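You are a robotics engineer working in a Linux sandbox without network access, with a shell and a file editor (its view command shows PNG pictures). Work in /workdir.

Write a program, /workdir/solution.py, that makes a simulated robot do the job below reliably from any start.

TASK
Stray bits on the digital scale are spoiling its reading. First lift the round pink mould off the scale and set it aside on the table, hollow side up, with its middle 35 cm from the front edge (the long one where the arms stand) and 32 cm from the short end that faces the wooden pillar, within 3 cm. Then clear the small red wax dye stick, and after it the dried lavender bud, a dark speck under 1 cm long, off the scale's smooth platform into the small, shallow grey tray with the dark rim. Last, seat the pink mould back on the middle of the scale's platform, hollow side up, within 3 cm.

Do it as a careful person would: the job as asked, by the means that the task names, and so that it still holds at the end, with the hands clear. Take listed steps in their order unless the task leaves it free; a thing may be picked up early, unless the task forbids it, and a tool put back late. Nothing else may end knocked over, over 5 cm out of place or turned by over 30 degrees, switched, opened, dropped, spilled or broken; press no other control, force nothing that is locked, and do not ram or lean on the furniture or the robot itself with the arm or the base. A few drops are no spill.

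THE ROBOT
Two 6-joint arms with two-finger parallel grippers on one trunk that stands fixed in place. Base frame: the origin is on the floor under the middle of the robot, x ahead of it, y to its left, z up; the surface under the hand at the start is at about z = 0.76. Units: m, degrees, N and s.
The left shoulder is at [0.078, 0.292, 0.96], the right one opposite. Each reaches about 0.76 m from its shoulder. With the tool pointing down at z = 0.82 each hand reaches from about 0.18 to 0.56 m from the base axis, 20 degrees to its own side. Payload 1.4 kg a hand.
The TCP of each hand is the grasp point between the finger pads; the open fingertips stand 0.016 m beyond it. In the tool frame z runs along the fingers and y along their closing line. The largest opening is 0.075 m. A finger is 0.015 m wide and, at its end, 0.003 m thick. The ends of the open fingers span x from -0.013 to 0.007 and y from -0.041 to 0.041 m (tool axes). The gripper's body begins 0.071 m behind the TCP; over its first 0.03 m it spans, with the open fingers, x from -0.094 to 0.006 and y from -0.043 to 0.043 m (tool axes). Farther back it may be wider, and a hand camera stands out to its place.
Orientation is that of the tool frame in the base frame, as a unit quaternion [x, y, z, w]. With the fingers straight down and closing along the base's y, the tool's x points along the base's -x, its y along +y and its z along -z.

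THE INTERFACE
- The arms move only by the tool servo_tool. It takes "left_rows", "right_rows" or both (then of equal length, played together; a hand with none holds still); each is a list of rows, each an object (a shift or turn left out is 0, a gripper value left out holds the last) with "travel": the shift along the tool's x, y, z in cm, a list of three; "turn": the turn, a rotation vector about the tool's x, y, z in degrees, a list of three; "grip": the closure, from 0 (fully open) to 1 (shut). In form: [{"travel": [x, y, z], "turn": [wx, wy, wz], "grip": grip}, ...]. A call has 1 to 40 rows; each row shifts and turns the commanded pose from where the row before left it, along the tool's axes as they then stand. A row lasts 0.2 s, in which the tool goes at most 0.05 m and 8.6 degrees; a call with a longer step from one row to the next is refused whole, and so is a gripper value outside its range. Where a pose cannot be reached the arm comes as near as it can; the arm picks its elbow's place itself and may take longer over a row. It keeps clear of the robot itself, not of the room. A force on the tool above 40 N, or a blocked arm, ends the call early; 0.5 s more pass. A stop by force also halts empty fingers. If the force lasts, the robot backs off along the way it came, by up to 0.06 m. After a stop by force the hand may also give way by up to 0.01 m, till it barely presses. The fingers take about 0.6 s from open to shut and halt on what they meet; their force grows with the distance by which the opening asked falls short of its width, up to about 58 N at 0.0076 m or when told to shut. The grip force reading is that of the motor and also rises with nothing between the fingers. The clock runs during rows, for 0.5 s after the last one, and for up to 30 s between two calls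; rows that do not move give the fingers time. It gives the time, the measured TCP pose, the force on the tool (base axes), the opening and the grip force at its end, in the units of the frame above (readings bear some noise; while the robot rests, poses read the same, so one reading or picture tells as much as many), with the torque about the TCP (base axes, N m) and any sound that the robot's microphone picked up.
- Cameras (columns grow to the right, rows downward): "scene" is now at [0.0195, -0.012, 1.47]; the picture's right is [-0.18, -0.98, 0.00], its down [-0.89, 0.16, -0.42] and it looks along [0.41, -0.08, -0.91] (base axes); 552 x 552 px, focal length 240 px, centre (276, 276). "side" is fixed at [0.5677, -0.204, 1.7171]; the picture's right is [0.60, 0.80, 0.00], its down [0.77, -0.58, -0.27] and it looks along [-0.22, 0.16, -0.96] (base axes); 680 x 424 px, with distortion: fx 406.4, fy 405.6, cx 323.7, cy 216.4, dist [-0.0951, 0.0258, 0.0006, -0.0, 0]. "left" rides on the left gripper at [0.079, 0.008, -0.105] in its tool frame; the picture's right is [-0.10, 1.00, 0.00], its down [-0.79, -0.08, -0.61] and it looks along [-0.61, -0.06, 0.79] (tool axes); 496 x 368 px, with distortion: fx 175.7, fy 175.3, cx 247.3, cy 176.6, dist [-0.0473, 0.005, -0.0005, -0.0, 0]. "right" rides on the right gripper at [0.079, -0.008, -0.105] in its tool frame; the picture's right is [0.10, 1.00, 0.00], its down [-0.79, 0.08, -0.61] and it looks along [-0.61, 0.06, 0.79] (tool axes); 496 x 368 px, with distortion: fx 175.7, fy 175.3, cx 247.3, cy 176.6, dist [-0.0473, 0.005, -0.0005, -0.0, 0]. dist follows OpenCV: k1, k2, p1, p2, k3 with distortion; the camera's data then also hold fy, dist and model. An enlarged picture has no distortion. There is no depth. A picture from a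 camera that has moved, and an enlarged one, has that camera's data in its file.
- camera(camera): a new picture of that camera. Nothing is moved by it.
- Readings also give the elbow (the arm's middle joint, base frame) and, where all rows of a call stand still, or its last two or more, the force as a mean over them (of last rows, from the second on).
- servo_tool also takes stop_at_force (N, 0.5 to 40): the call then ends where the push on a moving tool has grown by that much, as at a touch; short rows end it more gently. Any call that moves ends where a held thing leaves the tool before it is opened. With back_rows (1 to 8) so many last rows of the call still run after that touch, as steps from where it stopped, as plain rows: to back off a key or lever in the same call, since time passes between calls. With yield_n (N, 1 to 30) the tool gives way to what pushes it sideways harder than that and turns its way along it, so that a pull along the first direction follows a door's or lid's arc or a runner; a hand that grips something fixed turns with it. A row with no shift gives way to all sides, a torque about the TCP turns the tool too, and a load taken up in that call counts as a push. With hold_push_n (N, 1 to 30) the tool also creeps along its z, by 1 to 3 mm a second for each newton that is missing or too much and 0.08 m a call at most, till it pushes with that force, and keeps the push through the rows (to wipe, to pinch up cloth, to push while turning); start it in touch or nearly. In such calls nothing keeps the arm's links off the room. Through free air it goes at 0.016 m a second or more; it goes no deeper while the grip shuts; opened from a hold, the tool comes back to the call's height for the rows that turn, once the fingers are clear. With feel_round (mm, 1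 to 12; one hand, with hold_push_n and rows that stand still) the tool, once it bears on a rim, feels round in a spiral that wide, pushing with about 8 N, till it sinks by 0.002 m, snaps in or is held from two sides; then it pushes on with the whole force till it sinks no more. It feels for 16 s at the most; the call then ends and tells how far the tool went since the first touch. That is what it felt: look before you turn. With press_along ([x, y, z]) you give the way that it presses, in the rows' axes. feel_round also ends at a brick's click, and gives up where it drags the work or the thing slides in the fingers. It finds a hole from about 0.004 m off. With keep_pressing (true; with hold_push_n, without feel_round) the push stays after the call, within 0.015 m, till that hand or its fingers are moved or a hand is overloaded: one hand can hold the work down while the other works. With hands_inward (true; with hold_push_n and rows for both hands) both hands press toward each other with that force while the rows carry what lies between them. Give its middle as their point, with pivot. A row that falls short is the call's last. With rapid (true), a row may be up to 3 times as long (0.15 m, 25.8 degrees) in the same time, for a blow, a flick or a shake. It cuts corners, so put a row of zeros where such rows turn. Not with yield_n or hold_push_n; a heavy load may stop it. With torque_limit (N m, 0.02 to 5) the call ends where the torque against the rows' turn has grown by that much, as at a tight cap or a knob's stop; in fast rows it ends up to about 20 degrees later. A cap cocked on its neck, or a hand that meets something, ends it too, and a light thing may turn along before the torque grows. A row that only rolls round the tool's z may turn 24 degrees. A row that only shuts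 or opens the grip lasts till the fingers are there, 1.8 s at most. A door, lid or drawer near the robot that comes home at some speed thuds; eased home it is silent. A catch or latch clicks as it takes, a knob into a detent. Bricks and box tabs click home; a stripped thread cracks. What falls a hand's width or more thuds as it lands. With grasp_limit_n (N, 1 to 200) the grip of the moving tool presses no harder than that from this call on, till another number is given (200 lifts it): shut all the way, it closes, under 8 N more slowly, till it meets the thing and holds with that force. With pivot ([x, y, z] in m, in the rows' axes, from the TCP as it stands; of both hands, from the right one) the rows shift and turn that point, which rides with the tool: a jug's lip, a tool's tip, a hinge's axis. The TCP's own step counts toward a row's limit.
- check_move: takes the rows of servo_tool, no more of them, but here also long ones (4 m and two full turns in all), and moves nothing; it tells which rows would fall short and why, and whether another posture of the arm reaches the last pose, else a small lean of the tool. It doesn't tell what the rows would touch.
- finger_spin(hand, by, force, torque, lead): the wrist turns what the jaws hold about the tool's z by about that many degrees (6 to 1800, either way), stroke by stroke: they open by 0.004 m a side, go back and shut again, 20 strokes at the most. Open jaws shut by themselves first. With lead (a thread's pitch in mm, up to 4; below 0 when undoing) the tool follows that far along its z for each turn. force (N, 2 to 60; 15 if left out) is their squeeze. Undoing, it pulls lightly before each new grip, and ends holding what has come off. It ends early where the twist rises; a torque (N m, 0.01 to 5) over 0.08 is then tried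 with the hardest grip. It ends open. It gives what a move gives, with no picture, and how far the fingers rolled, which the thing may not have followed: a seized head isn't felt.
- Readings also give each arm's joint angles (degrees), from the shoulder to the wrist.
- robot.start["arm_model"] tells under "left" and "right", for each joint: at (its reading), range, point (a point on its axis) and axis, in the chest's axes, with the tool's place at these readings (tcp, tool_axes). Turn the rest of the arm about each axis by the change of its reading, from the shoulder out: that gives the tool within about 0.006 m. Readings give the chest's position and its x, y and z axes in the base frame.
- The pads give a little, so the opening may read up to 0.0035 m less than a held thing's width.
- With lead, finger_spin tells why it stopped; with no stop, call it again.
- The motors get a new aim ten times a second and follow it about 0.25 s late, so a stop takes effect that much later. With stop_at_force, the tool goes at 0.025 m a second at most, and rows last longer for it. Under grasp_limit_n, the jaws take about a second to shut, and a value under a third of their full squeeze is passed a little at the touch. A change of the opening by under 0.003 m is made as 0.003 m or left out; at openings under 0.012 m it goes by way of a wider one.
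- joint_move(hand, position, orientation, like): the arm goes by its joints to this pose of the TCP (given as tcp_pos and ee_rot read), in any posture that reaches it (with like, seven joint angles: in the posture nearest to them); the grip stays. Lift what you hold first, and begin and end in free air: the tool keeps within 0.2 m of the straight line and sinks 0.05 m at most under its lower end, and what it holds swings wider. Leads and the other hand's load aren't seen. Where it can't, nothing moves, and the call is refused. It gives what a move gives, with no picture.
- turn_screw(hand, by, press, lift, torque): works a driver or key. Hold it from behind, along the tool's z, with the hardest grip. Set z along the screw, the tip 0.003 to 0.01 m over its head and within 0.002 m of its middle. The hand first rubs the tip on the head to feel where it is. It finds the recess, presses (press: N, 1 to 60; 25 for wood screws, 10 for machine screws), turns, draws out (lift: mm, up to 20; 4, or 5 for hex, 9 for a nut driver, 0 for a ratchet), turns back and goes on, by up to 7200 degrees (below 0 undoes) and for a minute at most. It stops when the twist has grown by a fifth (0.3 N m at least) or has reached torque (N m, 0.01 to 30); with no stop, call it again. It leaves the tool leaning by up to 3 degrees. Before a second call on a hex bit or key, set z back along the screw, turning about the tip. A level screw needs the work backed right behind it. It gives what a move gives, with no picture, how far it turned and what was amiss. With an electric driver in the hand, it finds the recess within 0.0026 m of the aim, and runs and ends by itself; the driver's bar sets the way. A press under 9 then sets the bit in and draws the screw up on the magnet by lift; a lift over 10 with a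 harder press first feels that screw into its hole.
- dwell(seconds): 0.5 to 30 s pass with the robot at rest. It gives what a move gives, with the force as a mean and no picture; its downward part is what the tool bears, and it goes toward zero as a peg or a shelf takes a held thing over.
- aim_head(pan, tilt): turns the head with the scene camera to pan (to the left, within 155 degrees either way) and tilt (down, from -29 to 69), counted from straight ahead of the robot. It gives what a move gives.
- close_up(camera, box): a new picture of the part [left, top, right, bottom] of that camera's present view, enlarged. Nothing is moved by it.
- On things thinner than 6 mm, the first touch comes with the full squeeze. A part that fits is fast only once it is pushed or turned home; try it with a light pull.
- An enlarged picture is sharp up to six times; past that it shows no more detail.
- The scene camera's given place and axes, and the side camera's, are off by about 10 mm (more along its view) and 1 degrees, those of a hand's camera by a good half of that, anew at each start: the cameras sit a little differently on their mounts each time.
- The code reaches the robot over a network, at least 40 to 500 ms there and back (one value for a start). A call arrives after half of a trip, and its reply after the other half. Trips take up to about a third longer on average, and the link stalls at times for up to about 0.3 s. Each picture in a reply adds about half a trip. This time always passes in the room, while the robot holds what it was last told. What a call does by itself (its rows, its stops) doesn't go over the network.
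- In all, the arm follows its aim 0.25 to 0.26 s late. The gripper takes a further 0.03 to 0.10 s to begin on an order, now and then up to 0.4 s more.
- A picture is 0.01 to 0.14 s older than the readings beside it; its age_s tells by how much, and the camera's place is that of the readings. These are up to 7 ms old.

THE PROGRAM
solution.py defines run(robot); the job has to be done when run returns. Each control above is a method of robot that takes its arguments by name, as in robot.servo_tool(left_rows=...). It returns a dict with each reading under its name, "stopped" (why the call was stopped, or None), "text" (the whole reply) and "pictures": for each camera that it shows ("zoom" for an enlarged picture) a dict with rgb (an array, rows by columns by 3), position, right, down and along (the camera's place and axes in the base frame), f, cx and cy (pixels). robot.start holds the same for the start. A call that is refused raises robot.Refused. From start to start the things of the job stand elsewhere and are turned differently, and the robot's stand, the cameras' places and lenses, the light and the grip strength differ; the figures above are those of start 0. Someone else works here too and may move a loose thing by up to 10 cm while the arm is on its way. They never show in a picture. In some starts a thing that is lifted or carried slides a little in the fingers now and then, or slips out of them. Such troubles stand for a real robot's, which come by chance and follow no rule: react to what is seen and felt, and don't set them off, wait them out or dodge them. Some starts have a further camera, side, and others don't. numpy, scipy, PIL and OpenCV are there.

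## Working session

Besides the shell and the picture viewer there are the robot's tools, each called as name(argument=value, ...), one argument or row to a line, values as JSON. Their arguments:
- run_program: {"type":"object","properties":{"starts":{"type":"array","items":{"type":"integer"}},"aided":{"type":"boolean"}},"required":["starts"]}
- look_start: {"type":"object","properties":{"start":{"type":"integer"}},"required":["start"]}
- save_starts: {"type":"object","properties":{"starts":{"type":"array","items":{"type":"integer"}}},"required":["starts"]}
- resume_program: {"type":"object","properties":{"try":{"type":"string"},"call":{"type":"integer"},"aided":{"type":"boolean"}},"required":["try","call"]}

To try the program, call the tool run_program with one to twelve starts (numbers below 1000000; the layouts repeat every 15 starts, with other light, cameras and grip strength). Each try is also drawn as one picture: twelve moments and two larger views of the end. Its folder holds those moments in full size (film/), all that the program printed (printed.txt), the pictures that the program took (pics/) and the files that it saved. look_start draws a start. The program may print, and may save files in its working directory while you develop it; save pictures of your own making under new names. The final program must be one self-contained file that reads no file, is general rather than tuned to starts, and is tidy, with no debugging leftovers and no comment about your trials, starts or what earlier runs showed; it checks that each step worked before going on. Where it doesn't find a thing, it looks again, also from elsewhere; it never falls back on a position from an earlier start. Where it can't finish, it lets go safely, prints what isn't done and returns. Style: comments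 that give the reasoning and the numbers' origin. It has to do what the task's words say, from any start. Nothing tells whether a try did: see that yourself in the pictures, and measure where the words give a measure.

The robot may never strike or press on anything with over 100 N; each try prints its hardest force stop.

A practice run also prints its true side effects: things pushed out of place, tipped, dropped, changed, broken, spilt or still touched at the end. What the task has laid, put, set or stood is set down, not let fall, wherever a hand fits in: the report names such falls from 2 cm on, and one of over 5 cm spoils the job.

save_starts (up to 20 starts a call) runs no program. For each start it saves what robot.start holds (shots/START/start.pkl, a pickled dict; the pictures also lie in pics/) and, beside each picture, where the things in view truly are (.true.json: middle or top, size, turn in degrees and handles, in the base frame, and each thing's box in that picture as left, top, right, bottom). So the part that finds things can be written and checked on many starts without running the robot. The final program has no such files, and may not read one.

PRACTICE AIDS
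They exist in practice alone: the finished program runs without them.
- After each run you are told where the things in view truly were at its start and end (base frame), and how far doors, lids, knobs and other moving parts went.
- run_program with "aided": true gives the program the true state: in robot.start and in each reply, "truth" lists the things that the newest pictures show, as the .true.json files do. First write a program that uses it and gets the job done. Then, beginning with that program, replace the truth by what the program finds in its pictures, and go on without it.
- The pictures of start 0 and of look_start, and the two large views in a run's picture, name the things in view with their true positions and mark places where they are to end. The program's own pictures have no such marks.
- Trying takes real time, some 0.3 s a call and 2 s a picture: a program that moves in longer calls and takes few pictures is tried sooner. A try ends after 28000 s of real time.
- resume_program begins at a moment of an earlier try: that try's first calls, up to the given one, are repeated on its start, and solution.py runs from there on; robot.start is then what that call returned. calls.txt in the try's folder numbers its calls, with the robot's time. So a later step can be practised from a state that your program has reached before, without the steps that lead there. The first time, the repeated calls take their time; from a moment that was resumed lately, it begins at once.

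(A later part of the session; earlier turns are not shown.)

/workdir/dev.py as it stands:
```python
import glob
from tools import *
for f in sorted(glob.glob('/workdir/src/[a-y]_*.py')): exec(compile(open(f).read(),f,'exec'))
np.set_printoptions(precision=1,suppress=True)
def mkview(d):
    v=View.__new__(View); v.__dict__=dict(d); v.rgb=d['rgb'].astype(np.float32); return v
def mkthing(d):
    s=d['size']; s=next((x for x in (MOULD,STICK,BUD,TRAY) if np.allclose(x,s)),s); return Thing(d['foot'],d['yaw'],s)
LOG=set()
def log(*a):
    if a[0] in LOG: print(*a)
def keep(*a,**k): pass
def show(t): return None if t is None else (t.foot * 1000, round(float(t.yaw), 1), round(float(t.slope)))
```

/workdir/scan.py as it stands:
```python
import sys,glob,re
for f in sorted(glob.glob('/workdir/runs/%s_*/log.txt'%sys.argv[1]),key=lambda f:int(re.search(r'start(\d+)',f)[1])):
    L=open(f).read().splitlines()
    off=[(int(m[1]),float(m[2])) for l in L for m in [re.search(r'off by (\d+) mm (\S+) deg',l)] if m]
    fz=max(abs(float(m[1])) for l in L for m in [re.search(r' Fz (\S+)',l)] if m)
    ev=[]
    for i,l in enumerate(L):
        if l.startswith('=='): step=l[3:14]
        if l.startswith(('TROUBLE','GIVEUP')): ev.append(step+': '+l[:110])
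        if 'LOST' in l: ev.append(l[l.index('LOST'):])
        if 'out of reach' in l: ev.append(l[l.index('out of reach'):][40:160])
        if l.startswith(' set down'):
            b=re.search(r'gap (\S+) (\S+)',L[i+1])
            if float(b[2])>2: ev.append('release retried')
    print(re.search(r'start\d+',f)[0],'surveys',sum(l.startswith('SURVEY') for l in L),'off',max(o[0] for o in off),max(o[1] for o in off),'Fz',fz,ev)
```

run_program(
  starts=[36,68,73,74,76,78,79,80,81,82,83,84],
)

```text
start 36: the program ran to its end; ended at 261 s after 176 calls; force stops 0; side effects: none; picture: runs/043_start36/film.png
truly, at the start (base frame, m): seven-petal silicone mould middle [0.35, 0.158, 0.812], turned -90.0 degrees; white desk top top [0.34, -0.2, 0.76], turned -90.0 degrees; wax dye stick middle [0.375, 0.063, 0.807], turned -90.0 degrees; small weighing tray top [0.381, -0.177, 0.763], turned -140.0 degrees; scale platform top [0.35, 0.118, 0.801], turned -90.0 degrees; digital scale middle [0.35, 0.102, 0.78], turned 0.0 degrees; small weighing tray middle [0.381, -0.177, 0.766], turned -140.0 degrees; tare button middle [0.3, 0.004, 0.783], slid to -0.0 (shut 0.0, open 0.002); scale power button middle [0.406, 0.005, 0.784], slid to -0.0 (shut 0.0, open 0.002); blue hand fan rotor middle [0.609, -0.165, 0.803], turned to 0.0 degrees (shut 0.0, open 360.0); blue hand fan middle [0.611, -0.204, 0.792], turned -87.0 degrees; steel tray middle [0.575, 0.235, 0.769], turned -90.0 degrees; black hand fan rotor middle [0.662, -0.159, 0.844], turned to 0.0 degrees (shut 0.0, open 360.0); black hand fan middle [0.651, -0.208, 0.831], turned -103.0 degrees; large fresh five-petal wax flower middle [0.6, 0.285, 0.778], turned -90.0 degrees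; modelling tool middle [0.619, -0.029, 0.77], turned -84.0 degrees
truly, at the end (base frame, m): seven-petal silicone mould middle [0.354, 0.119, 0.812], turned -90.0 degrees; white desk top top [0.34, -0.2, 0.76], turned -90.0 degrees; wax dye stick middle [0.384, -0.182, 0.77], turned -140.0 degrees; small weighing tray top [0.38, -0.177, 0.763], turned -139.0 degrees; dried lavender bud middle [0.365, -0.144, 0.765], turned -139.0 degrees; scale platform top [0.351, 0.118, 0.801], turned -90.0 degrees; wax rose middle [0.5, 0.415, 0.775], turned -90.0 degrees; wax blossom middle [0.435, 0.661, 0.767], turned -95.0 degrees; wax pumpkin middle [0.432, 0.699, 0.771], turned -102.0 degrees; wax star middle [0.486, 0.656, 0.765], turned -93.0 degrees; small weighing tray middle [0.38, -0.177, 0.766], turned -139.0 degrees; drawer key middle [0.622, 0.465, 0.762], turned -70.0 degrees; wax bear middle [0.538, 0.662, 0.77], turned -79.0 degrees; wax medallion middle [0.487, 0.71, 0.766], turned -99.0 degrees; wax daisy middle [0.436, 0.741, 0.765], turned -84.0 degrees; large fresh five-petal wax flower middle [0.6, 0.285, 0.778], turned -90.0 degrees
truly, parts that move: tare button slides from 0 (shut) to 2 (open) mm: -0 at the start, -0 to -0 on the way, -0 at the end; scale power button slides from 0 (shut) to 2 (open) mm: -0 at the start, -0 to -0 on the way, -0 at the end; blue hand fan rotor turns from 0 (shut) to 360 (open) degrees: 0 at the start, 0 to 0 on the way, 0 at the end; black hand fan rotor turns from 0 (shut) to 360 (open) degrees: 0 at the start, 0 to 0 on the way, 0 at the end; black hand fan button slides from 0 (shut) to 2 (open) mm: -0 at the start, -0 to -0 on the way, -0 at the end
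All is done.

start 68: the program ran to its end; ended at 322 s after 203 calls; force stops 0; side effects: none; picture: runs/043_start68/film.png
truly, at the start (base frame, m): seven-petal silicone mould middle [0.45, 0.058, 0.812], turned -90.0 degrees; white desk top top [0.44, -0.3, 0.76], turned -90.0 degrees; wax dye stick middle [0.475, -0.037, 0.807], turned -90.0 degrees; small weighing tray top [0.475, -0.217, 0.763], turned 143.0 degrees; scale platform top [0.45, 0.018, 0.801], turned -90.0 degrees; tare button middle [0.4, -0.096, 0.783], slid to -0.0 (shut 0.0, open 0.002); small weighing tray middle [0.475, -0.217, 0.766], turned 143.0 degrees; scale power button middle [0.506, -0.095, 0.784], slid to -0.0 (shut 0.0, open 0.002); wax blossom middle [0.535, 0.561, 0.767], turned -95.0 degrees; wax pumpkin middle [0.532, 0.599, 0.771], turned -102.0 degrees; digital scale middle [0.45, 0.002, 0.78], turned 0.0 degrees; wax star middle [0.586, 0.556, 0.765], turned -93.0 degrees; wax daisy middle [0.536, 0.641, 0.765], turned -84.0 degrees; wax medallion middle [0.587, 0.61, 0.766], turned -99.0 degrees; lockable drawer middle [0.394, -0.117, 0.64], slid to 0.0 (shut 0.0, open 0.33); wax rose middle [0.6, 0.315, 0.775], turned -90.0 degrees
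truly, at the end (base frame, m): seven-petal silicone mould middle [0.456, 0.019, 0.812], turned -96.0 degrees; white desk top top [0.44, -0.3, 0.76], turned -90.0 degrees; wax dye stick middle [0.483, -0.22, 0.77], turned -38.0 degrees; small weighing tray top [0.477, -0.218, 0.763], turned 143.0 degrees; dried lavender bud middle [0.481, -0.191, 0.765], turned -128.0 degrees; scale platform top [0.45, 0.018, 0.801], turned -90.0 degrees; wax blossom middle [0.535, 0.561, 0.767], turned -95.0 degrees; wax pumpkin middle [0.532, 0.599, 0.771], turned -102.0 degrees; wax star middle [0.586, 0.556, 0.765], turned -93.0 degrees; wax daisy middle [0.536, 0.641, 0.765], turned -84.0 degrees; wax rose middle [0.6, 0.315, 0.775], turned -90.0 degrees; wax leaf middle [0.536, 0.688, 0.765], turned -103.0 degrees; small weighing tray middle [0.477, -0.218, 0.766], turned 143.0 degrees; drawer lock middle [0.246, -0.12, 0.712], turned to -0.0 degrees (shut 0.0, open 90.0); small wax daisy middle [0.579, 0.649, 0.765], turned -96.0 degrees; wax bear middle [0.638, 0.562, 0.77], turned -79.0 degrees
truly, parts that move: tare button slides from 0 (shut) to 2 (open) mm: -0 at the start, -0 to -0 on the way, -0 at the end; scale power button slides from 0 (shut) to 2 (open) mm: -0 at the start, -0 to -0 on the way, -0 at the end; lockable drawer slides from 0 (shut) to 330 (open) mm: 0 at the start, 0 to 0 on the way, 0 at the end; blue hand fan rotor turns from 0 (shut) to 360 (open) degrees: 0 at the start, 0 to 0 on the way, 0 at the end; drawer lock turns from 0 (shut) to 90 (open) degrees: -0 at the start, -0 to -0 on the way, -0 at the end; black hand fan rotor turns from 0 (shut) to 360 (open) degrees: 0 at the start, 0 to 0 on the way, 0 at the end
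Looking again, as a move ended early: stopped in row 26 (right hand): the held thing left the tool; the commanded pose is now the measured one.
All is done.

start 73: the program ran to its end; ended at 280 s after 172 calls; force stops 0; side effects: none; picture: runs/043_start73/film.png
truly, at the start (base frame, m): seven-petal silicone mould middle [0.4, 0.108, 0.812], turned -90.0 degrees; white desk top top [0.39, -0.25, 0.76], turned -90.0 degrees; wax dye stick middle [0.425, 0.013, 0.807], turned -90.0 degrees; small weighing tray top [0.43, -0.27, 0.763], turned -118.0 degrees; scale platform top [0.4, 0.068, 0.801], turned -90.0 degrees; small weighing tray middle [0.43, -0.27, 0.766], turned -118.0 degrees; tare button middle [0.35, -0.046, 0.783], slid to -0.0 (shut 0.0, open 0.002); scale power button middle [0.456, -0.045, 0.784], slid to -0.0 (shut 0.0, open 0.002); blue hand fan rotor middle [0.659, -0.215, 0.803], turned to 0.0 degrees (shut 0.0, open 360.0); digital scale middle [0.4, 0.052, 0.78], turned 0.0 degrees; blue hand fan middle [0.661, -0.254, 0.792], turned -87.0 degrees; lockable drawer middle [0.344, -0.067, 0.64], slid to 0.0 (shut 0.0, open 0.33); black hand fan button middle [0.702, -0.253, 0.829], slid to -0.0 (shut 0.0, open 0.002); black hand fan rotor middle [0.712, -0.209, 0.844], turned to 0.0 degrees (shut 0.0, open 360.0); stick box middle [0.659, -0.327, 0.775], turned -90.0 degrees; black hand fan middle [0.701, -0.258, 0.831], turned -103.0 degrees
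truly, at the end (base frame, m): seven-petal silicone mould middle [0.406, 0.072, 0.812], turned -89.0 degrees; white desk top top [0.39, -0.25, 0.76], turned -90.0 degrees; wax dye stick middle [0.438, -0.27, 0.77], turned -114.0 degrees; small weighing tray top [0.43, -0.271, 0.763], turned -119.0 degrees; dried lavender bud middle [0.436, -0.295, 0.765], turned 152.0 degrees; scale platform top [0.4, 0.068, 0.801], turned -90.0 degrees; wax blossom middle [0.485, 0.611, 0.767], turned -95.0 degrees; wax rose middle [0.55, 0.365, 0.775], turned -90.0 degrees; wax pumpkin middle [0.482, 0.649, 0.771], turned -102.0 degrees; small weighing tray middle [0.43, -0.271, 0.766], turned -119.0 degrees; wax star middle [0.536, 0.606, 0.765], turned -93.0 degrees; wax daisy middle [0.486, 0.691, 0.765], turned -84.0 degrees; wax medallion middle [0.537, 0.66, 0.766], turned -99.0 degrees; wax bear middle [0.588, 0.612, 0.77], turned -79.0 degrees; small wax daisy middle [0.529, 0.699, 0.765], turned -96.0 degrees; wax leaf middle [0.486, 0.738, 0.765], turned -103.0 degrees
truly, parts that move: tare button slides from 0 (shut) to 2 (open) mm: -0 at the start, -0 to -0 on the way, -0 at the end; scale power button slides from 0 (shut) to 2 (open) mm: -0 at the start, -0 to -0 on the way, -0 at the end; blue hand fan rotor turns from 0 (shut) to 360 (open) degrees: 0 at the start, 0 to 0 on the way, 0 at the end; lockable drawer slides from 0 (shut) to 330 (open) mm: 0 at the start, 0 to 0 on the way, 0 at the end; black hand fan button slides from 0 (shut) to 2 (open) mm: -0 at the start, -0 to -0 on the way, -0 at the end; black hand fan rotor turns from 0 (shut) to 360 (open) degrees: 0 at the start, 0 to 0 on the way, 0 at the end
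All is done.

start 74: the program ran to its end; ended at 293 s after 180 calls; force stops 0; side effects: none; picture: runs/043_start74/film.png
truly, at the start (base frame, m): seven-petal silicone mould middle [0.4, 0.108, 0.812], turned -90.0 degrees; white desk top top [0.39, -0.25, 0.76], turned -90.0 degrees; wax dye stick middle [0.425, 0.013, 0.807], turned -90.0 degrees; small weighing tray top [0.38, -0.216, 0.763], turned -122.0 degrees; scale platform top [0.4, 0.068, 0.801], turned -90.0 degrees; small weighing tray middle [0.38, -0.216, 0.766], turned -122.0 degrees; tare button middle [0.35, -0.046, 0.783], slid to -0.0 (shut 0.0, open 0.002); scale power button middle [0.456, -0.045, 0.784], slid to -0.0 (shut 0.0, open 0.002); wax rose middle [0.55, 0.365, 0.775], turned -90.0 degrees; wax pumpkin middle [0.482, 0.649, 0.771], turned -102.0 degrees; wax star middle [0.536, 0.606, 0.765], turned -93.0 degrees; wax daisy middle [0.486, 0.691, 0.765], turned -84.0 degrees; digital scale middle [0.4, 0.052, 0.78], turned 0.0 degrees; wax medallion middle [0.537, 0.66, 0.766], turned -99.0 degrees; blue hand fan rotor middle [0.659, -0.215, 0.803], turned to 0.0 degrees (shut 0.0, open 360.0); wax bear middle [0.588, 0.612, 0.77], turned -79.0 degrees
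truly, at the end (base frame, m): seven-petal silicone mould middle [0.403, 0.069, 0.812], turned -91.0 degrees; white desk top top [0.39, -0.25, 0.76], turned -90.0 degrees; wax dye stick middle [0.382, -0.22, 0.77], turned -119.0 degrees; small weighing tray top [0.375, -0.219, 0.763], turned -122.0 degrees; dried lavender bud middle [0.336, -0.217, 0.765], turned -122.0 degrees; scale platform top [0.4, 0.068, 0.801], turned -90.0 degrees; wax rose middle [0.55, 0.365, 0.775], turned -90.0 degrees; wax pumpkin middle [0.482, 0.649, 0.771], turned -102.0 degrees; small weighing tray middle [0.375, -0.219, 0.766], turned -122.0 degrees; wax star middle [0.536, 0.606, 0.765], turned -93.0 degrees; wax daisy middle [0.486, 0.691, 0.765], turned -84.0 degrees; wax bear middle [0.588, 0.612, 0.77], turned -79.0 degrees; small wax daisy middle [0.529, 0.699, 0.765], turned -96.0 degrees; wax leaf middle [0.486, 0.738, 0.765], turned -103.0 degrees; wax peony middle [0.586, 0.653, 0.77], turned -110.0 degrees; drawer key middle [0.671, 0.415, 0.762], turned -70.0 degrees
truly, parts that move: tare button slides from 0 (shut) to 2 (open) mm: -0 at the start, -0 to -0 on the way, -0 at the end; scale power button slides from 0 (shut) to 2 (open) mm: -0 at the start, -0 to -0 on the way, -0 at the end; blue hand fan rotor turns from 0 (shut) to 360 (open) degrees: 0 at the start, 0 to 0 on the way, 0 at the end; lockable drawer slides from 0 (shut) to 330 (open) mm: 0 at the start, 0 to 0 on the way, 0 at the end; black hand fan rotor turns from 0 (shut) to 360 (open) degrees: 0 at the start, 0 to 0 on the way, 0 at the end
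All is done.

start 76: the program ran to its end; ended at 307 s after 188 calls; force stops 0; side effects: none; picture: runs/043_start76/film.png
truly, at the start (base frame, m): seven-petal silicone mould middle [0.35, 0.108, 0.812], turned -90.0 degrees; white desk top top [0.34, -0.25, 0.76], turned -90.0 degrees; wax dye stick middle [0.375, 0.013, 0.807], turned -90.0 degrees; small weighing tray top [0.258, -0.11, 0.763], turned -86.0 degrees; scale platform top [0.35, 0.068, 0.801], turned -90.0 degrees; digital scale middle [0.35, 0.052, 0.78], turned 0.0 degrees; tare button middle [0.3, -0.046, 0.783], slid to -0.0 (shut 0.0, open 0.002); small weighing tray middle [0.258, -0.11, 0.766], turned -86.0 degrees; steel tray middle [0.575, 0.185, 0.769], turned -90.0 degrees; large fresh five-petal wax flower middle [0.6, 0.235, 0.778], turned -90.0 degrees; five-petal silicone mould middle [0.6, 0.235, 0.777], turned -90.0 degrees; wax rose middle [0.5, 0.365, 0.775], turned -90.0 degrees; blue hand fan rotor middle [0.609, -0.215, 0.803], turned to 0.0 degrees (shut 0.0, open 360.0); blue hand fan middle [0.611, -0.254, 0.792], turned -87.0 degrees; modelling tool middle [0.619, -0.079, 0.77], turned -84.0 degrees; black hand fan rotor middle [0.662, -0.209, 0.844], turned to 0.0 degrees (shut 0.0, open 360.0)
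truly, at the end (base frame, m): seven-petal silicone mould middle [0.355, 0.068, 0.812], turned -94.0 degrees; white desk top top [0.34, -0.25, 0.76], turned -90.0 degrees; wax dye stick middle [0.262, -0.105, 0.77], turned -85.0 degrees; small weighing tray top [0.263, -0.114, 0.763], turned -86.0 degrees; dried lavender bud middle [0.284, -0.135, 0.765], turned -90.0 degrees; scale platform top [0.35, 0.067, 0.801], turned -90.0 degrees; wax rose middle [0.5, 0.365, 0.775], turned -90.0 degrees; wax blossom middle [0.435, 0.611, 0.767], turned -95.0 degrees; wax pumpkin middle [0.432, 0.649, 0.771], turned -102.0 degrees; wax star middle [0.486, 0.606, 0.765], turned -93.0 degrees; wax daisy middle [0.436, 0.691, 0.765], turned -84.0 degrees; wax medallion middle [0.487, 0.66, 0.766], turned -99.0 degrees; wax bear middle [0.538, 0.612, 0.77], turned -79.0 degrees; drawer key middle [0.621, 0.415, 0.762], turned -70.0 degrees; wax peony middle [0.536, 0.653, 0.77], turned -110.0 degrees; small wax daisy middle [0.479, 0.699, 0.765], turned -96.0 degrees
truly, parts that move: tare button slides from 0 (shut) to 2 (open) mm: -0 at the start, -0 to -0 on the way, -0 at the end; blue hand fan rotor turns from 0 (shut) to 360 (open) degrees: 0 at the start, 0 to 0 on the way, 0 at the end; black hand fan rotor turns from 0 (shut) to 360 (open) degrees: 0 at the start, 0 to 0 on the way, 0 at the end; scale power button slides from 0 (shut) to 2 (open) mm: -0 at the start, -0 to -0 on the way, -0 at the end; blue hand fan button slides from 0 (shut) to 2 (open) mm: -0 at the start, -0 to -0 on the way, -0 at the end
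All is done.

start 78: the program ran to its end; ended at 312 s after 191 calls; force stops 0; side effects: none; picture: runs/043_start78/film.png
truly, at the start (base frame, m): seven-petal silicone mould middle [0.35, 0.158, 0.812], turned -90.0 degrees; white desk top top [0.34, -0.2, 0.76], turned -90.0 degrees; wax dye stick middle [0.375, 0.063, 0.807], turned -90.0 degrees; small weighing tray top [0.456, -0.185, 0.763], turned -153.0 degrees; scale platform top [0.35, 0.118, 0.801], turned -90.0 degrees; tare button middle [0.3, 0.004, 0.783], slid to -0.0 (shut 0.0, open 0.002); scale power button middle [0.406, 0.005, 0.784], slid to -0.0 (shut 0.0, open 0.002); small weighing tray middle [0.456, -0.185, 0.766], turned -153.0 degrees; digital scale middle [0.35, 0.102, 0.78], turned 0.0 degrees; wax rose middle [0.5, 0.415, 0.775], turned -90.0 degrees; blue hand fan rotor middle [0.609, -0.165, 0.803], turned to 0.0 degrees (shut 0.0, open 360.0); blue hand fan middle [0.611, -0.204, 0.792], turned -87.0 degrees; wax blossom middle [0.435, 0.661, 0.767], turned -95.0 degrees; modelling tool middle [0.619, -0.029, 0.77], turned -84.0 degrees; wax pumpkin middle [0.432, 0.699, 0.771], turned -102.0 degrees; black hand fan rotor middle [0.662, -0.159, 0.844], turned to 0.0 degrees (shut 0.0, open 360.0)
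truly, at the end (base frame, m): seven-petal silicone mould middle [0.354, 0.12, 0.812], turned -92.0 degrees; white desk top top [0.34, -0.2, 0.76], turned -90.0 degrees; wax dye stick middle [0.455, -0.191, 0.77], turned -154.0 degrees; small weighing tray top [0.451, -0.189, 0.763], turned -156.0 degrees; dried lavender bud middle [0.443, -0.217, 0.765], turned -67.0 degrees; scale platform top [0.35, 0.118, 0.801], turned -90.0 degrees; wax rose middle [0.5, 0.415, 0.775], turned -90.0 degrees; wax blossom middle [0.435, 0.661, 0.767], turned -95.0 degrees; wax star middle [0.486, 0.656, 0.765], turned -93.0 degrees; wax pumpkin middle [0.432, 0.699, 0.771], turned -102.0 degrees; drawer key middle [0.622, 0.465, 0.762], turned -70.0 degrees; wax bear middle [0.538, 0.662, 0.77], turned -79.0 degrees; wax medallion middle [0.487, 0.71, 0.766], turned -99.0 degrees; wax daisy middle [0.436, 0.741, 0.765], turned -84.0 degrees; large fresh five-petal wax flower middle [0.6, 0.285, 0.778], turned -90.0 degrees; five-petal silicone mould middle [0.6, 0.285, 0.777], turned -90.0 degrees
truly, parts that move: tare button slides from 0 (shut) to 2 (open) mm: -0 at the start, -0 to -0 on the way, -0 at the end; scale power button slides from 0 (shut) to 2 (open) mm: -0 at the start, -0 to -0 on the way, -0 at the end; blue hand fan rotor turns from 0 (shut) to 360 (open) degrees: 0 at the start, 0 to 0 on the way, 0 at the end; black hand fan rotor turns from 0 (shut) to 360 (open) degrees: 0 at the start, 0 to 0 on the way, 0 at the end; black hand fan button slides from 0 (shut) to 2 (open) mm: -0 at the start, -0 to -0 on the way, -0 at the end; blue hand fan button slides from 0 (shut) to 2 (open) mm: -0 at the start, -0 to -0 on the way, -0 at the end
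All is done.

start 79: the program ran to its end; ended at 306 s after 179 calls; force stops 0; side effects: none; picture: runs/043_start79/film.png
truly, at the start (base frame, m): seven-petal silicone mould middle [0.4, 0.058, 0.812], turned -90.0 degrees; white desk top top [0.39, -0.3, 0.76], turned -90.0 degrees; wax dye stick middle [0.425, -0.037, 0.807], turned -90.0 degrees; small weighing tray top [0.299, -0.262, 0.763], turned 137.0 degrees; scale platform top [0.4, 0.018, 0.801], turned -90.0 degrees; digital scale middle [0.4, 0.002, 0.78], turned 0.0 degrees; tare button middle [0.35, -0.096, 0.783], slid to -0.0 (shut 0.0, open 0.002); small weighing tray middle [0.299, -0.262, 0.766], turned 137.0 degrees; scale power button middle [0.456, -0.095, 0.784], slid to -0.0 (shut 0.0, open 0.002); steel tray middle [0.625, 0.135, 0.769], turned -90.0 degrees; lockable drawer middle [0.344, -0.117, 0.64], slid to 0.0 (shut 0.0, open 0.33); wax rose middle [0.55, 0.315, 0.775], turned -90.0 degrees; large fresh five-petal wax flower middle [0.65, 0.185, 0.778], turned -90.0 degrees; five-petal silicone mould middle [0.65, 0.185, 0.777], turned -90.0 degrees; blue hand fan rotor middle [0.659, -0.265, 0.803], turned to 0.0 degrees (shut 0.0, open 360.0); blue hand fan middle [0.661, -0.304, 0.792], turned -87.0 degrees
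truly, at the end (base frame, m): seven-petal silicone mould middle [0.402, 0.019, 0.812], turned -93.0 degrees; white desk top top [0.39, -0.3, 0.76], turned -90.0 degrees; wax dye stick middle [0.302, -0.268, 0.77], turned -46.0 degrees; small weighing tray top [0.299, -0.267, 0.763], turned 138.0 degrees; dried lavender bud middle [0.298, -0.232, 0.765], turned 139.0 degrees; scale platform top [0.4, 0.018, 0.801], turned -90.0 degrees; small weighing tray middle [0.299, -0.267, 0.766], turned 138.0 degrees; wax blossom middle [0.485, 0.561, 0.767], turned -95.0 degrees; wax pumpkin middle [0.482, 0.599, 0.771], turned -102.0 degrees; wax star middle [0.536, 0.556, 0.765], turned -93.0 degrees; wax daisy middle [0.486, 0.641, 0.765], turned -84.0 degrees; wax rose middle [0.55, 0.315, 0.775], turned -90.0 degrees; wax medallion middle [0.537, 0.61, 0.766], turned -99.0 degrees; small wax daisy middle [0.529, 0.649, 0.765], turned -96.0 degrees; wax bear middle [0.588, 0.562, 0.77], turned -79.0 degrees; wax peony middle [0.586, 0.603, 0.77], turned -110.0 degrees
truly, parts that move: tare button slides from 0 (shut) to 2 (open) mm: -0 at the start, -0 to -0 on the way, -0 at the end; scale power button slides from 0 (shut) to 2 (open) mm: -0 at the start, -0 to -0 on the way, -0 at the end; lockable drawer slides from 0 (shut) to 330 (open) mm: 0 at the start, 0 to 0 on the way, 0 at the end; blue hand fan rotor turns from 0 (shut) to 360 (open) degrees: 0 at the start, 0 to 0 on the way, 0 at the end; black hand fan rotor turns from 0 (shut) to 360 (open) degrees: 0 at the start, 0 to 0 on the way, 0 at the end
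All is done.

start 80: the program ran to its end; ended at 299 s after 191 calls; force stops 0; side effects: none; picture: runs/043_start80/film.png
truly, at the start (base frame, m): seven-petal silicone mould middle [0.4, 0.108, 0.812], turned -90.0 degrees; white desk top top [0.39, -0.25, 0.76], turned -90.0 degrees; wax dye stick middle [0.425, 0.013, 0.807], turned -90.0 degrees; small weighing tray top [0.309, -0.225, 0.763], turned 80.0 degrees; scale platform top [0.4, 0.068, 0.801], turned -90.0 degrees; small weighing tray middle [0.309, -0.225, 0.766], turned 80.0 degrees; wax blossom middle [0.485, 0.611, 0.767], turned -95.0 degrees; wax pumpkin middle [0.482, 0.649, 0.771], turned -102.0 degrees; wax star middle [0.536, 0.606, 0.765], turned -93.0 degrees; tare button middle [0.35, -0.046, 0.783], slid to -0.0 (shut 0.0, open 0.002); wax rose middle [0.55, 0.365, 0.775], turned -90.0 degrees; scale power button middle [0.456, -0.045, 0.784], slid to -0.0 (shut 0.0, open 0.002); wax daisy middle [0.486, 0.691, 0.765], turned -84.0 degrees; wax medallion middle [0.537, 0.66, 0.766], turned -99.0 degrees; wax bear middle [0.588, 0.612, 0.77], turned -79.0 degrees; blue hand fan rotor middle [0.659, -0.215, 0.803], turned to 0.0 degrees (shut 0.0, open 360.0)
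truly, at the end (base frame, m): seven-petal silicone mould middle [0.401, 0.068, 0.812], turned -111.0 degrees; white desk top top [0.39, -0.25, 0.76], turned -90.0 degrees; wax dye stick middle [0.312, -0.223, 0.77], turned -100.0 degrees; small weighing tray top [0.306, -0.228, 0.763], turned 80.0 degrees; dried lavender bud middle [0.271, -0.234, 0.765], turned 80.0 degrees; scale platform top [0.4, 0.068, 0.801], turned -90.0 degrees; small weighing tray middle [0.306, -0.228, 0.766], turned 80.0 degrees; wax blossom middle [0.485, 0.611, 0.767], turned -95.0 degrees; wax rose middle [0.55, 0.365, 0.775], turned -90.0 degrees; wax pumpkin middle [0.482, 0.649, 0.771], turned -102.0 degrees; wax star middle [0.536, 0.606, 0.765], turned -93.0 degrees; wax daisy middle [0.486, 0.691, 0.765], turned -84.0 degrees; wax medallion middle [0.537, 0.66, 0.766], turned -99.0 degrees; wax bear middle [0.588, 0.612, 0.77], turned -79.0 degrees; small wax daisy middle [0.529, 0.699, 0.765], turned -96.0 degrees; wax leaf middle [0.486, 0.738, 0.765], turned -103.0 degrees
truly, parts that move: tare button slides from 0 (shut) to 2 (open) mm: -0 at the start, -0 to -0 on the way, -0 at the end; scale power button slides from 0 (shut) to 2 (open) mm: -0 at the start, -0 to -0 on the way, -0 at the end; blue hand fan rotor turns from 0 (shut) to 360 (open) degrees: 0 at the start, 0 to 0 on the way, 0 at the end; lockable drawer slides from 0 (shut) to 330 (open) mm: 0 at the start, 0 to 0 on the way, 0 at the end; black hand fan rotor turns from 0 (shut) to 360 (open) degrees: 0 at the start, 0 to 0 on the way, 0 at the end
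All is done.

start 81: the program ran to its end; ended at 271 s after 189 calls; force stops 0; side effects: none; picture: runs/043_start81/film.png
truly, at the start (base frame, m): seven-petal silicone mould middle [0.35, 0.158, 0.812], turned -90.0 degrees; white desk top top [0.34, -0.2, 0.76], turned -90.0 degrees; wax dye stick middle [0.375, 0.063, 0.807], turned -90.0 degrees; small weighing tray top [0.381, -0.177, 0.763], turned -140.0 degrees; scale platform top [0.35, 0.118, 0.801], turned -90.0 degrees; digital scale middle [0.35, 0.102, 0.78], turned 0.0 degrees; tare button middle [0.3, 0.004, 0.783], slid to -0.0 (shut 0.0, open 0.002); small weighing tray middle [0.381, -0.177, 0.766], turned -140.0 degrees; scale power button middle [0.406, 0.005, 0.784], slid to -0.0 (shut 0.0, open 0.002); blue hand fan rotor middle [0.609, -0.165, 0.803], turned to 0.0 degrees (shut 0.0, open 360.0); steel tray middle [0.575, 0.235, 0.769], turned -90.0 degrees; blue hand fan middle [0.611, -0.204, 0.792], turned -87.0 degrees; black hand fan rotor middle [0.662, -0.159, 0.844], turned to 0.0 degrees (shut 0.0, open 360.0); black hand fan middle [0.651, -0.208, 0.831], turned -103.0 degrees; modelling tool middle [0.619, -0.029, 0.77], turned -84.0 degrees; large fresh five-petal wax flower middle [0.6, 0.285, 0.778], turned -90.0 degrees
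truly, at the end (base frame, m): seven-petal silicone mould middle [0.354, 0.12, 0.812], turned -92.0 degrees; white desk top top [0.34, -0.2, 0.76], turned -90.0 degrees; wax dye stick middle [0.389, -0.181, 0.77], turned -142.0 degrees; small weighing tray top [0.382, -0.177, 0.763], turned -139.0 degrees; dried lavender bud middle [0.365, -0.149, 0.765], turned -140.0 degrees; scale platform top [0.35, 0.118, 0.801], turned -90.0 degrees; wax rose middle [0.5, 0.415, 0.775], turned -90.0 degrees; wax blossom middle [0.435, 0.661, 0.767], turned -95.0 degrees; wax pumpkin middle [0.432, 0.699, 0.771], turned -102.0 degrees; wax star middle [0.486, 0.656, 0.765], turned -93.0 degrees; small weighing tray middle [0.382, -0.177, 0.766], turned -139.0 degrees; drawer key middle [0.622, 0.465, 0.762], turned -70.0 degrees; wax bear middle [0.538, 0.662, 0.77], turned -79.0 degrees; wax medallion middle [0.487, 0.71, 0.766], turned -99.0 degrees; large fresh five-petal wax flower middle [0.6, 0.285, 0.778], turned -90.0 degrees; five-petal silicone mould middle [0.6, 0.285, 0.777], turned -90.0 degrees
truly, parts that move: tare button slides from 0 (shut) to 2 (open) mm: -0 at the start, -0 to -0 on the way, -0 at the end; scale power button slides from 0 (shut) to 2 (open) mm: -0 at the start, -0 to -0 on the way, -0 at the end; blue hand fan rotor turns from 0 (shut) to 360 (open) degrees: 0 at the start, 0 to 0 on the way, 0 at the end; black hand fan rotor turns from 0 (shut) to 360 (open) degrees: 0 at the start, 0 to 0 on the way, 0 at the end; black hand fan button slides from 0 (shut) to 2 (open) mm: -0 at the start, -0 to -0 on the way, -0 at the end
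All is done.

start 82: the program ran to its end; ended at 327 s after 197 calls; force stops 0; side effects: none; picture: runs/043_start82/film.png
truly, at the start (base frame, m): seven-petal silicone mould middle [0.4, 0.108, 0.812], turned -90.0 degrees; white desk top top [0.39, -0.25, 0.76], turned -90.0 degrees; wax dye stick middle [0.425, 0.013, 0.807], turned -90.0 degrees; small weighing tray top [0.453, -0.275, 0.763], turned 77.0 degrees; scale platform top [0.4, 0.068, 0.801], turned -90.0 degrees; digital scale middle [0.4, 0.052, 0.78], turned 0.0 degrees; small weighing tray middle [0.453, -0.275, 0.766], turned 77.0 degrees; tare button middle [0.35, -0.046, 0.783], slid to -0.0 (shut 0.0, open 0.002); scale power button middle [0.456, -0.045, 0.784], slid to -0.0 (shut 0.0, open 0.002); blue hand fan button middle [0.661, -0.263, 0.808], slid to -0.0 (shut 0.0, open 0.002); blue hand fan rotor middle [0.659, -0.215, 0.803], turned to 0.0 degrees (shut 0.0, open 360.0); blue hand fan middle [0.661, -0.254, 0.792], turned -87.0 degrees; lockable drawer middle [0.344, -0.067, 0.64], slid to 0.0 (shut 0.0, open 0.33); small five-petal silicone mould middle [0.659, -0.358, 0.798], turned -90.0 degrees; stick box middle [0.659, -0.327, 0.775], turned -90.0 degrees; black hand fan button middle [0.702, -0.253, 0.829], slid to -0.0 (shut 0.0, open 0.002)
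truly, at the end (base frame, m): seven-petal silicone mould middle [0.404, 0.07, 0.812], turned -92.0 degrees; white desk top top [0.39, -0.25, 0.76], turned -90.0 degrees; wax dye stick middle [0.45, -0.272, 0.77], turned -102.0 degrees; small weighing tray top [0.446, -0.275, 0.763], turned 77.0 degrees; dried lavender bud middle [0.409, -0.281, 0.765], turned 78.0 degrees; scale platform top [0.4, 0.068, 0.801], turned -90.0 degrees; wax blossom middle [0.485, 0.611, 0.767], turned -95.0 degrees; wax rose middle [0.55, 0.365, 0.775], turned -90.0 degrees; wax pumpkin middle [0.482, 0.649, 0.771], turned -102.0 degrees; small weighing tray middle [0.446, -0.275, 0.766], turned 77.0 degrees; wax star middle [0.536, 0.606, 0.765], turned -93.0 degrees; wax medallion middle [0.537, 0.66, 0.766], turned -99.0 degrees; wax bear middle [0.588, 0.612, 0.77], turned -79.0 degrees; wax peony middle [0.586, 0.653, 0.77], turned -110.0 degrees; drawer key middle [0.671, 0.415, 0.762], turned -70.0 degrees; wax wreath middle [0.587, 0.697, 0.766], turned -104.0 degrees
truly, parts that move: tare button slides from 0 (shut) to 2 (open) mm: -0 at the start, -0 to -0 on the way, -0 at the end; scale power button slides from 0 (shut) to 2 (open) mm: -0 at the start, -0 to -0 on the way, -0 at the end; blue hand fan button slides from 0 (shut) to 2 (open) mm: -0 at the start, -0 to -0 on the way, -0 at the end; blue hand fan rotor turns from 0 (shut) to 360 (open) degrees: 0 at the start, 0 to 0 on the way, 0 at the end; lockable drawer slides from 0 (shut) to 330 (open) mm: 0 at the start, 0 to 0 on the way, 0 at the end; black hand fan button slides from 0 (shut) to 2 (open) mm: -0 at the start, -0 to -0 on the way, -0 at the end; black hand fan rotor turns from 0 (shut) to 360 (open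) degrees: 0 at the start, 0 to 0 on the way, 0 at the end
All is done.

start 83: the program ran to its end; ended at 265 s after 178 calls; force stops 0; side effects: none; picture: runs/043_start83/film.png
truly, at the start (base frame, m): seven-petal silicone mould middle [0.45, 0.058, 0.812], turned -90.0 degrees; white desk top top [0.44, -0.3, 0.76], turned -90.0 degrees; wax dye stick middle [0.475, -0.037, 0.807], turned -90.0 degrees; small weighing tray top [0.475, -0.217, 0.763], turned 143.0 degrees; scale platform top [0.45, 0.018, 0.801], turned -90.0 degrees; small weighing tray middle [0.475, -0.217, 0.766], turned 143.0 degrees; tare button middle [0.4, -0.096, 0.783], slid to -0.0 (shut 0.0, open 0.002); wax blossom middle [0.535, 0.561, 0.767], turned -95.0 degrees; scale power button middle [0.506, -0.095, 0.784], slid to -0.0 (shut 0.0, open 0.002); wax star middle [0.586, 0.556, 0.765], turned -93.0 degrees; wax daisy middle [0.536, 0.641, 0.765], turned -84.0 degrees; wax medallion middle [0.587, 0.61, 0.766], turned -99.0 degrees; wax rose middle [0.6, 0.315, 0.775], turned -90.0 degrees; digital scale middle [0.45, 0.002, 0.78], turned 0.0 degrees; wax leaf middle [0.536, 0.688, 0.765], turned -103.0 degrees; lockable drawer middle [0.394, -0.117, 0.64], slid to 0.0 (shut 0.0, open 0.33)
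truly, at the end (base frame, m): seven-petal silicone mould middle [0.451, 0.018, 0.812], turned -93.0 degrees; white desk top top [0.44, -0.3, 0.76], turned -90.0 degrees; wax dye stick middle [0.475, -0.219, 0.77], turned -36.0 degrees; small weighing tray top [0.47, -0.217, 0.763], turned 142.0 degrees; dried lavender bud middle [0.437, -0.235, 0.765], turned -126.0 degrees; scale platform top [0.45, 0.018, 0.801], turned -90.0 degrees; wax blossom middle [0.535, 0.561, 0.767], turned -95.0 degrees; wax star middle [0.586, 0.556, 0.765], turned -93.0 degrees; wax daisy middle [0.536, 0.641, 0.765], turned -84.0 degrees; wax rose middle [0.6, 0.315, 0.775], turned -90.0 degrees; wax medallion middle [0.587, 0.61, 0.766], turned -99.0 degrees; small weighing tray middle [0.47, -0.217, 0.766], turned 142.0 degrees; wax leaf middle [0.536, 0.688, 0.765], turned -103.0 degrees; drawer lock middle [0.246, -0.12, 0.712], turned to -0.0 degrees (shut 0.0, open 90.0); wax bear middle [0.638, 0.562, 0.77], turned -79.0 degrees; wax peony middle [0.636, 0.603, 0.77], turned -110.0 degrees
truly, parts that move: tare button slides from 0 (shut) to 2 (open) mm: -0 at the start, -0 to -0 on the way, -0 at the end; scale power button slides from 0 (shut) to 2 (open) mm: -0 at the start, -0 to -0 on the way, -0 at the end; lockable drawer slides from 0 (shut) to 330 (open) mm: 0 at the start, 0 to 0 on the way, 0 at the end; blue hand fan rotor turns from 0 (shut) to 360 (open) degrees: 0 at the start, 0 to 0 on the way, 0 at the end; drawer lock turns from 0 (shut) to 90 (open) degrees: -0 at the start, -0 to -0 on the way, -0 at the end; black hand fan rotor turns from 0 (shut) to 360 (open) degrees: 0 at the start, 0 to 0 on the way, 0 at the end
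All is done.

start 84: the program ran to its end; ended at 299 s after 189 calls; force stops 0; side effects: none; picture: runs/043_start84/film.png
truly, at the start (base frame, m): seven-petal silicone mould middle [0.45, 0.108, 0.812], turned -90.0 degrees; white desk top top [0.44, -0.25, 0.76], turned -90.0 degrees; wax dye stick middle [0.475, 0.013, 0.807], turned -90.0 degrees; small weighing tray top [0.459, -0.277, 0.763], turned -100.0 degrees; scale platform top [0.45, 0.068, 0.801], turned -90.0 degrees; small weighing tray middle [0.459, -0.277, 0.766], turned -100.0 degrees; tare button middle [0.4, -0.046, 0.783], slid to -0.0 (shut 0.0, open 0.002); wax blossom middle [0.535, 0.611, 0.767], turned -95.0 degrees; wax pumpkin middle [0.532, 0.649, 0.771], turned -102.0 degrees; scale power button middle [0.506, -0.045, 0.784], slid to -0.0 (shut 0.0, open 0.002); wax rose middle [0.6, 0.365, 0.775], turned -90.0 degrees; wax star middle [0.586, 0.606, 0.765], turned -93.0 degrees; wax daisy middle [0.536, 0.691, 0.765], turned -84.0 degrees; wax medallion middle [0.586, 0.66, 0.766], turned -99.0 degrees; wax bear middle [0.638, 0.612, 0.77], turned -79.0 degrees; small wax daisy middle [0.579, 0.699, 0.765], turned -96.0 degrees
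truly, at the end (base frame, m): seven-petal silicone mould middle [0.454, 0.068, 0.812], turned -140.0 degrees; white desk top top [0.44, -0.25, 0.76], turned -90.0 degrees; wax dye stick middle [0.456, -0.276, 0.77], turned -99.0 degrees; small weighing tray top [0.452, -0.28, 0.763], turned -100.0 degrees; dried lavender bud middle [0.416, -0.285, 0.765], turned 80.0 degrees; scale platform top [0.45, 0.068, 0.801], turned -90.0 degrees; small weighing tray middle [0.452, -0.28, 0.766], turned -100.0 degrees; wax rose middle [0.6, 0.365, 0.775], turned -90.0 degrees; wax pumpkin middle [0.532, 0.649, 0.771], turned -102.0 degrees; wax star middle [0.586, 0.606, 0.765], turned -93.0 degrees; wax daisy middle [0.536, 0.691, 0.765], turned -84.0 degrees; wax bear middle [0.638, 0.612, 0.77], turned -79.0 degrees; small wax daisy middle [0.579, 0.699, 0.765], turned -96.0 degrees; wax leaf middle [0.536, 0.738, 0.765], turned -103.0 degrees; wax peony middle [0.636, 0.653, 0.77], turned -110.0 degrees; drawer lock middle [0.246, -0.07, 0.712], turned to -0.0 degrees (shut 0.0, open 90.0)
truly, parts that move: tare button slides from 0 (shut) to 2 (open) mm: -0 at the start, -0 to -0 on the way, -0 at the end; scale power button slides from 0 (shut) to 2 (open) mm: -0 at the start, -0 to -0 on the way, -0 at the end; lockable drawer slides from 0 (shut) to 330 (open) mm: 0 at the start, 0 to 0 on the way, 0 at the end; blue hand fan rotor turns from 0 (shut) to 360 (open) degrees: 0 at the start, 0 to 0 on the way, 0 at the end; blue hand fan button slides from 0 (shut) to 2 (open) mm: -0 at the start, -0 to -0 on the way, -0 at the end; black hand fan rotor turns from 0 (shut) to 360 (open) degrees: 0 at the start, 0 to 0 on the way, 0 at the end; black hand fan button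 slides from 0 (shut) to 2 (open) mm: -0 at the start, -0 to -0 on the way, -0 at the end; drawer lock turns from 0 (shut) to 90 (open) degrees: -0 at the start, -0 to -0 on the way, -0 at the end
All is done.
```

```bash
cd /workdir; python scan.py 043 | cut -c1-330; cat aside.py | head -30; for s in 84 80; do echo; awk '/== set the mould/,0' runs/043_start$s/log.txt | grep 'choose mould\|inspect mould\|SURVEY' | sed 's/array//g; s/  */ /g; s/(\[ */[/g; s/\])/]/g' | cut -c1-190; done
```

```text
start36 surveys 5 off 11 1.6 Fz 6.9 []
start68 surveys 6 off 8 1.1 Fz 5.3 ['set the mou: TROUBLE a move ended early: stopped in row 26 (right hand): the held thing left the tool; the commanded pose i']
start73 surveys 5 off 7 1.0 Fz 7.0 []
start74 surveys 5 off 7 1.1 Fz 10.1 []
start76 surveys 5 off 10 1.4 Fz 12.5 ["LOST {'bud'}", "LOST {'bud'}"]
start78 surveys 5 off 10 1.5 Fz 6.6 []
start79 surveys 5 off 6 0.9 Fz 14.9 []
start80 surveys 5 off 5 0.7 Fz 18.1 []
start81 surveys 5 off 11 1.5 Fz 8.4 []
start82 surveys 5 off 6 1.3 Fz 7.7 []
start83 surveys 5 off 5 1.0 Fz 5.9 []
start84 surveys 5 off 6 1.0 Fz 7.5 []
# measure where the mould was set aside, relative to the true goal (platform centre + (130,-188)), from a run's scene pictures
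import sys
from dev import *
for run in sorted(glob.glob('runs/'+sys.argv[1]+'_*')):
    R=run+'/pics/'
    fs=[f for f in sorted(glob.glob(R+'*_zoom.png')) if cv2.imread(f).shape[0]>400]
    class Fake:
        start=load(1000); n=0; seq=list(fs)
        def camera(s,camera): return {'pictures':{camera:pic(R+('001_right.png' if camera=='right' else '002_scene.png' if not s.n else '008_scene.png'))}}
        def close_up(s,camera,box): return {'pictures':{'zoom':pic(s.seq.pop(0))}}
        def aim_head(s,**k): s.n=1
        def dwell(s,**k): pass
    job=Job(Fake()); job.locate_scale(0); out=[]
    f0=pic(fs[2])['f']
    for f in fs[2:]:
        p=pic(f)
        if abs(p['f']/f0-1)>0.08: continue
        p['rgb']=job.scene.develop(p['rgb']); v=View(p,*job.scene_fix)
        m=job.grounded(v,find_mould(v,job.scale.middle,job.scale))
        if m is None: out.append('?'); continue
        d=job.scale.local(m.foot)[:2]*1000+[0,-18.5]
        out.append('on(%d,%d)'%tuple(d) if m.foot[2]>0.79 else 'ASIDE err(%d,%d)%s'%(*(d-[130,-188]),'' if hollow_shade(v,m)<0.85 else ' FLIPPED'))
    print(run[5:],' '.join(out))

 choose mould cost 21 [ 570.9 -108.3 766. ] yaw 21 21
 choose mould cost 3 [439.3 116.9 807. ] yaw 48 24
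 inspect mould ([438.5, 122.1, 805.3], 0.0) was ([441.8, 119.7, 801. ], 0.0)
 choose mould cost 24 [439.7 120.8 807. ] yaw 93 30
 inspect mould ([440.2, 119.9, 803.6], 0.0) was ([439.6, 123.3, 801. ], 0.0)
 inspect mould ([440.1, 119.1, 801.4], 0.0) was ([440. , 121.5, 801. ], 0.0)
 inspect mould ([439.8, 121.1, 800.5], 0.0) was ([440.1, 119.5, 801. ], 0.0)
 choose mould cost 0 [ 572.7 -107.7 766. ] yaw 21 30
SURVEY {'tray': ([452. , -264.5, 760. ], -8.9), 'mould': ([578.5, -107.3, 760. ], 0.0), 'stick': ([451.9, 64.6, 801. ], 18.6), 'bud': ([402.4, 28.7, 801. ], 88.1)} marks 0 
SURVEY {'tray': ([453. , -267.8, 760. ], -8.3), 'mould': ([578.5, -107.3, 760. ], 0.0), 'stick': ([459.9, -266. , 763. ], 172.3), 'bud': ([402.4, 28.8, 801. ], 88.7)} marks 0 
SURVEY {'tray': ([444.6, -267. , 760. ], -8.6), 'mould': ([578.5, -107.3, 760. ], 0.0), 'stick': ([452.4, -265. , 763. ], 171.6), 'bud': ([410.3, -273.6, 763. ], 99.2)} marks 0 
 choose mould cost 18 [438.2 76.8 807. ] yaw 45 18
 choose mould cost 3 [ 574.4 -108.9 766. ] yaw 20 21
 inspect mould ([580.3, -104.1, 756. ], 0.0) was ([578.5, -107.3, 760. ], 0.0)
 inspect mould ([577.9, -105.2, 759.2], 0.0) was ([578.9, -104.7, 760. ], 0.0)
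 inspect mould ([577.6, -106.1, 759.7], 0.0) was ([577.3, -105.4, 760. ], 0.0)
 choose mould cost 0 [438.7 77.3 807. ] yaw 45 21
SURVEY {'tray': ([444.6, -267. , 760. ], -8.5), 'mould': ([446.3, 80. , 801. ], 0.0), 'stick': ([452.6, -265. , 763. ], 171.7), 'bud': ([410.3, -273.5, 763. ], 98.0)} marks 0 

 choose mould cost 9 [ 515.9 -137.2 766. ] yaw 20 9
 choose mould cost 9 [389.8 90.1 807. ] yaw 50 18
 inspect mould ([395.6, 66.5, 803.9], 0.0) was ([393.1, 93.9, 801. ], 0.0)
 choose mould cost 11 [393.4 62. 807. ] yaw 63 15
 inspect mould ([396.9, 64.9, 802.6], 0.0) was ([396. , 67.1, 801. ], 0.0)
 inspect mould ([395.8, 63.2, 801.8], 0.0) was ([397.1, 65.7, 801. ], 0.0)
 inspect mould ([396.8, 65.8, 800.2], 0.0) was ([396. , 63.8, 801. ], 0.0)
 choose mould cost 0 [ 517.2 -136.7 766. ] yaw 20 15
SURVEY {'tray': ([298.9, -239.5, 760. ], -9.2), 'mould': ([522.6, -135.9, 760. ], 0.0), 'stick': ([418.9, -1.3, 801. ], 180.1), 'bud': ([352.6, 3.3, 801. ], 88.7)} marks 0 
SURVEY {'tray': ([298.7, -242.8, 760. ], -9.3), 'mould': ([522.7, -135.9, 760. ], 0.0), 'stick': ([308.2, -238.7, 763. ], 170.4), 'bud': ([352.5, 3.6, 801. ], 88.7)} marks 0 
SURVEY {'tray': ([297.1, -242.6, 760. ], -9.3), 'mould': ([522.7, -135.9, 760. ], 0.0), 'stick': ([305.8, -238.1, 763. ], 170.0), 'bud': ([263.3, -247.8, 763. ], 87.2)} marks 0 
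 choose mould cost 12 [388. 50. 807.] yaw 47 12
 choose mould cost 0 [ 516.7 -138. 766. ] yaw 20 12
 inspect mould ([523.1, -134.9, 759.6], 0.0) was ([522.7, -135.9, 760. ], 0.0)
 inspect mould ([521.7, -135.1, 759.6], 0.0) was ([523., -135., 760.], 0.0)
 inspect mould ([523.1, -134.3, 758.4], 0.0) was ([521.5, -135.2, 760. ], 0.0)
 choose mould cost 0 [388. 50. 807.] yaw 47 12
SURVEY {'tray': ([297.4, -242.5, 760. ], -9.3), 'mould': ([393.8, 54.4, 801. ], 0.0), 'stick': ([305.7, -238.1, 763. ], 170.0), 'bud': ([263.4, -247.8, 763. ], 89.1)} marks 0 
```

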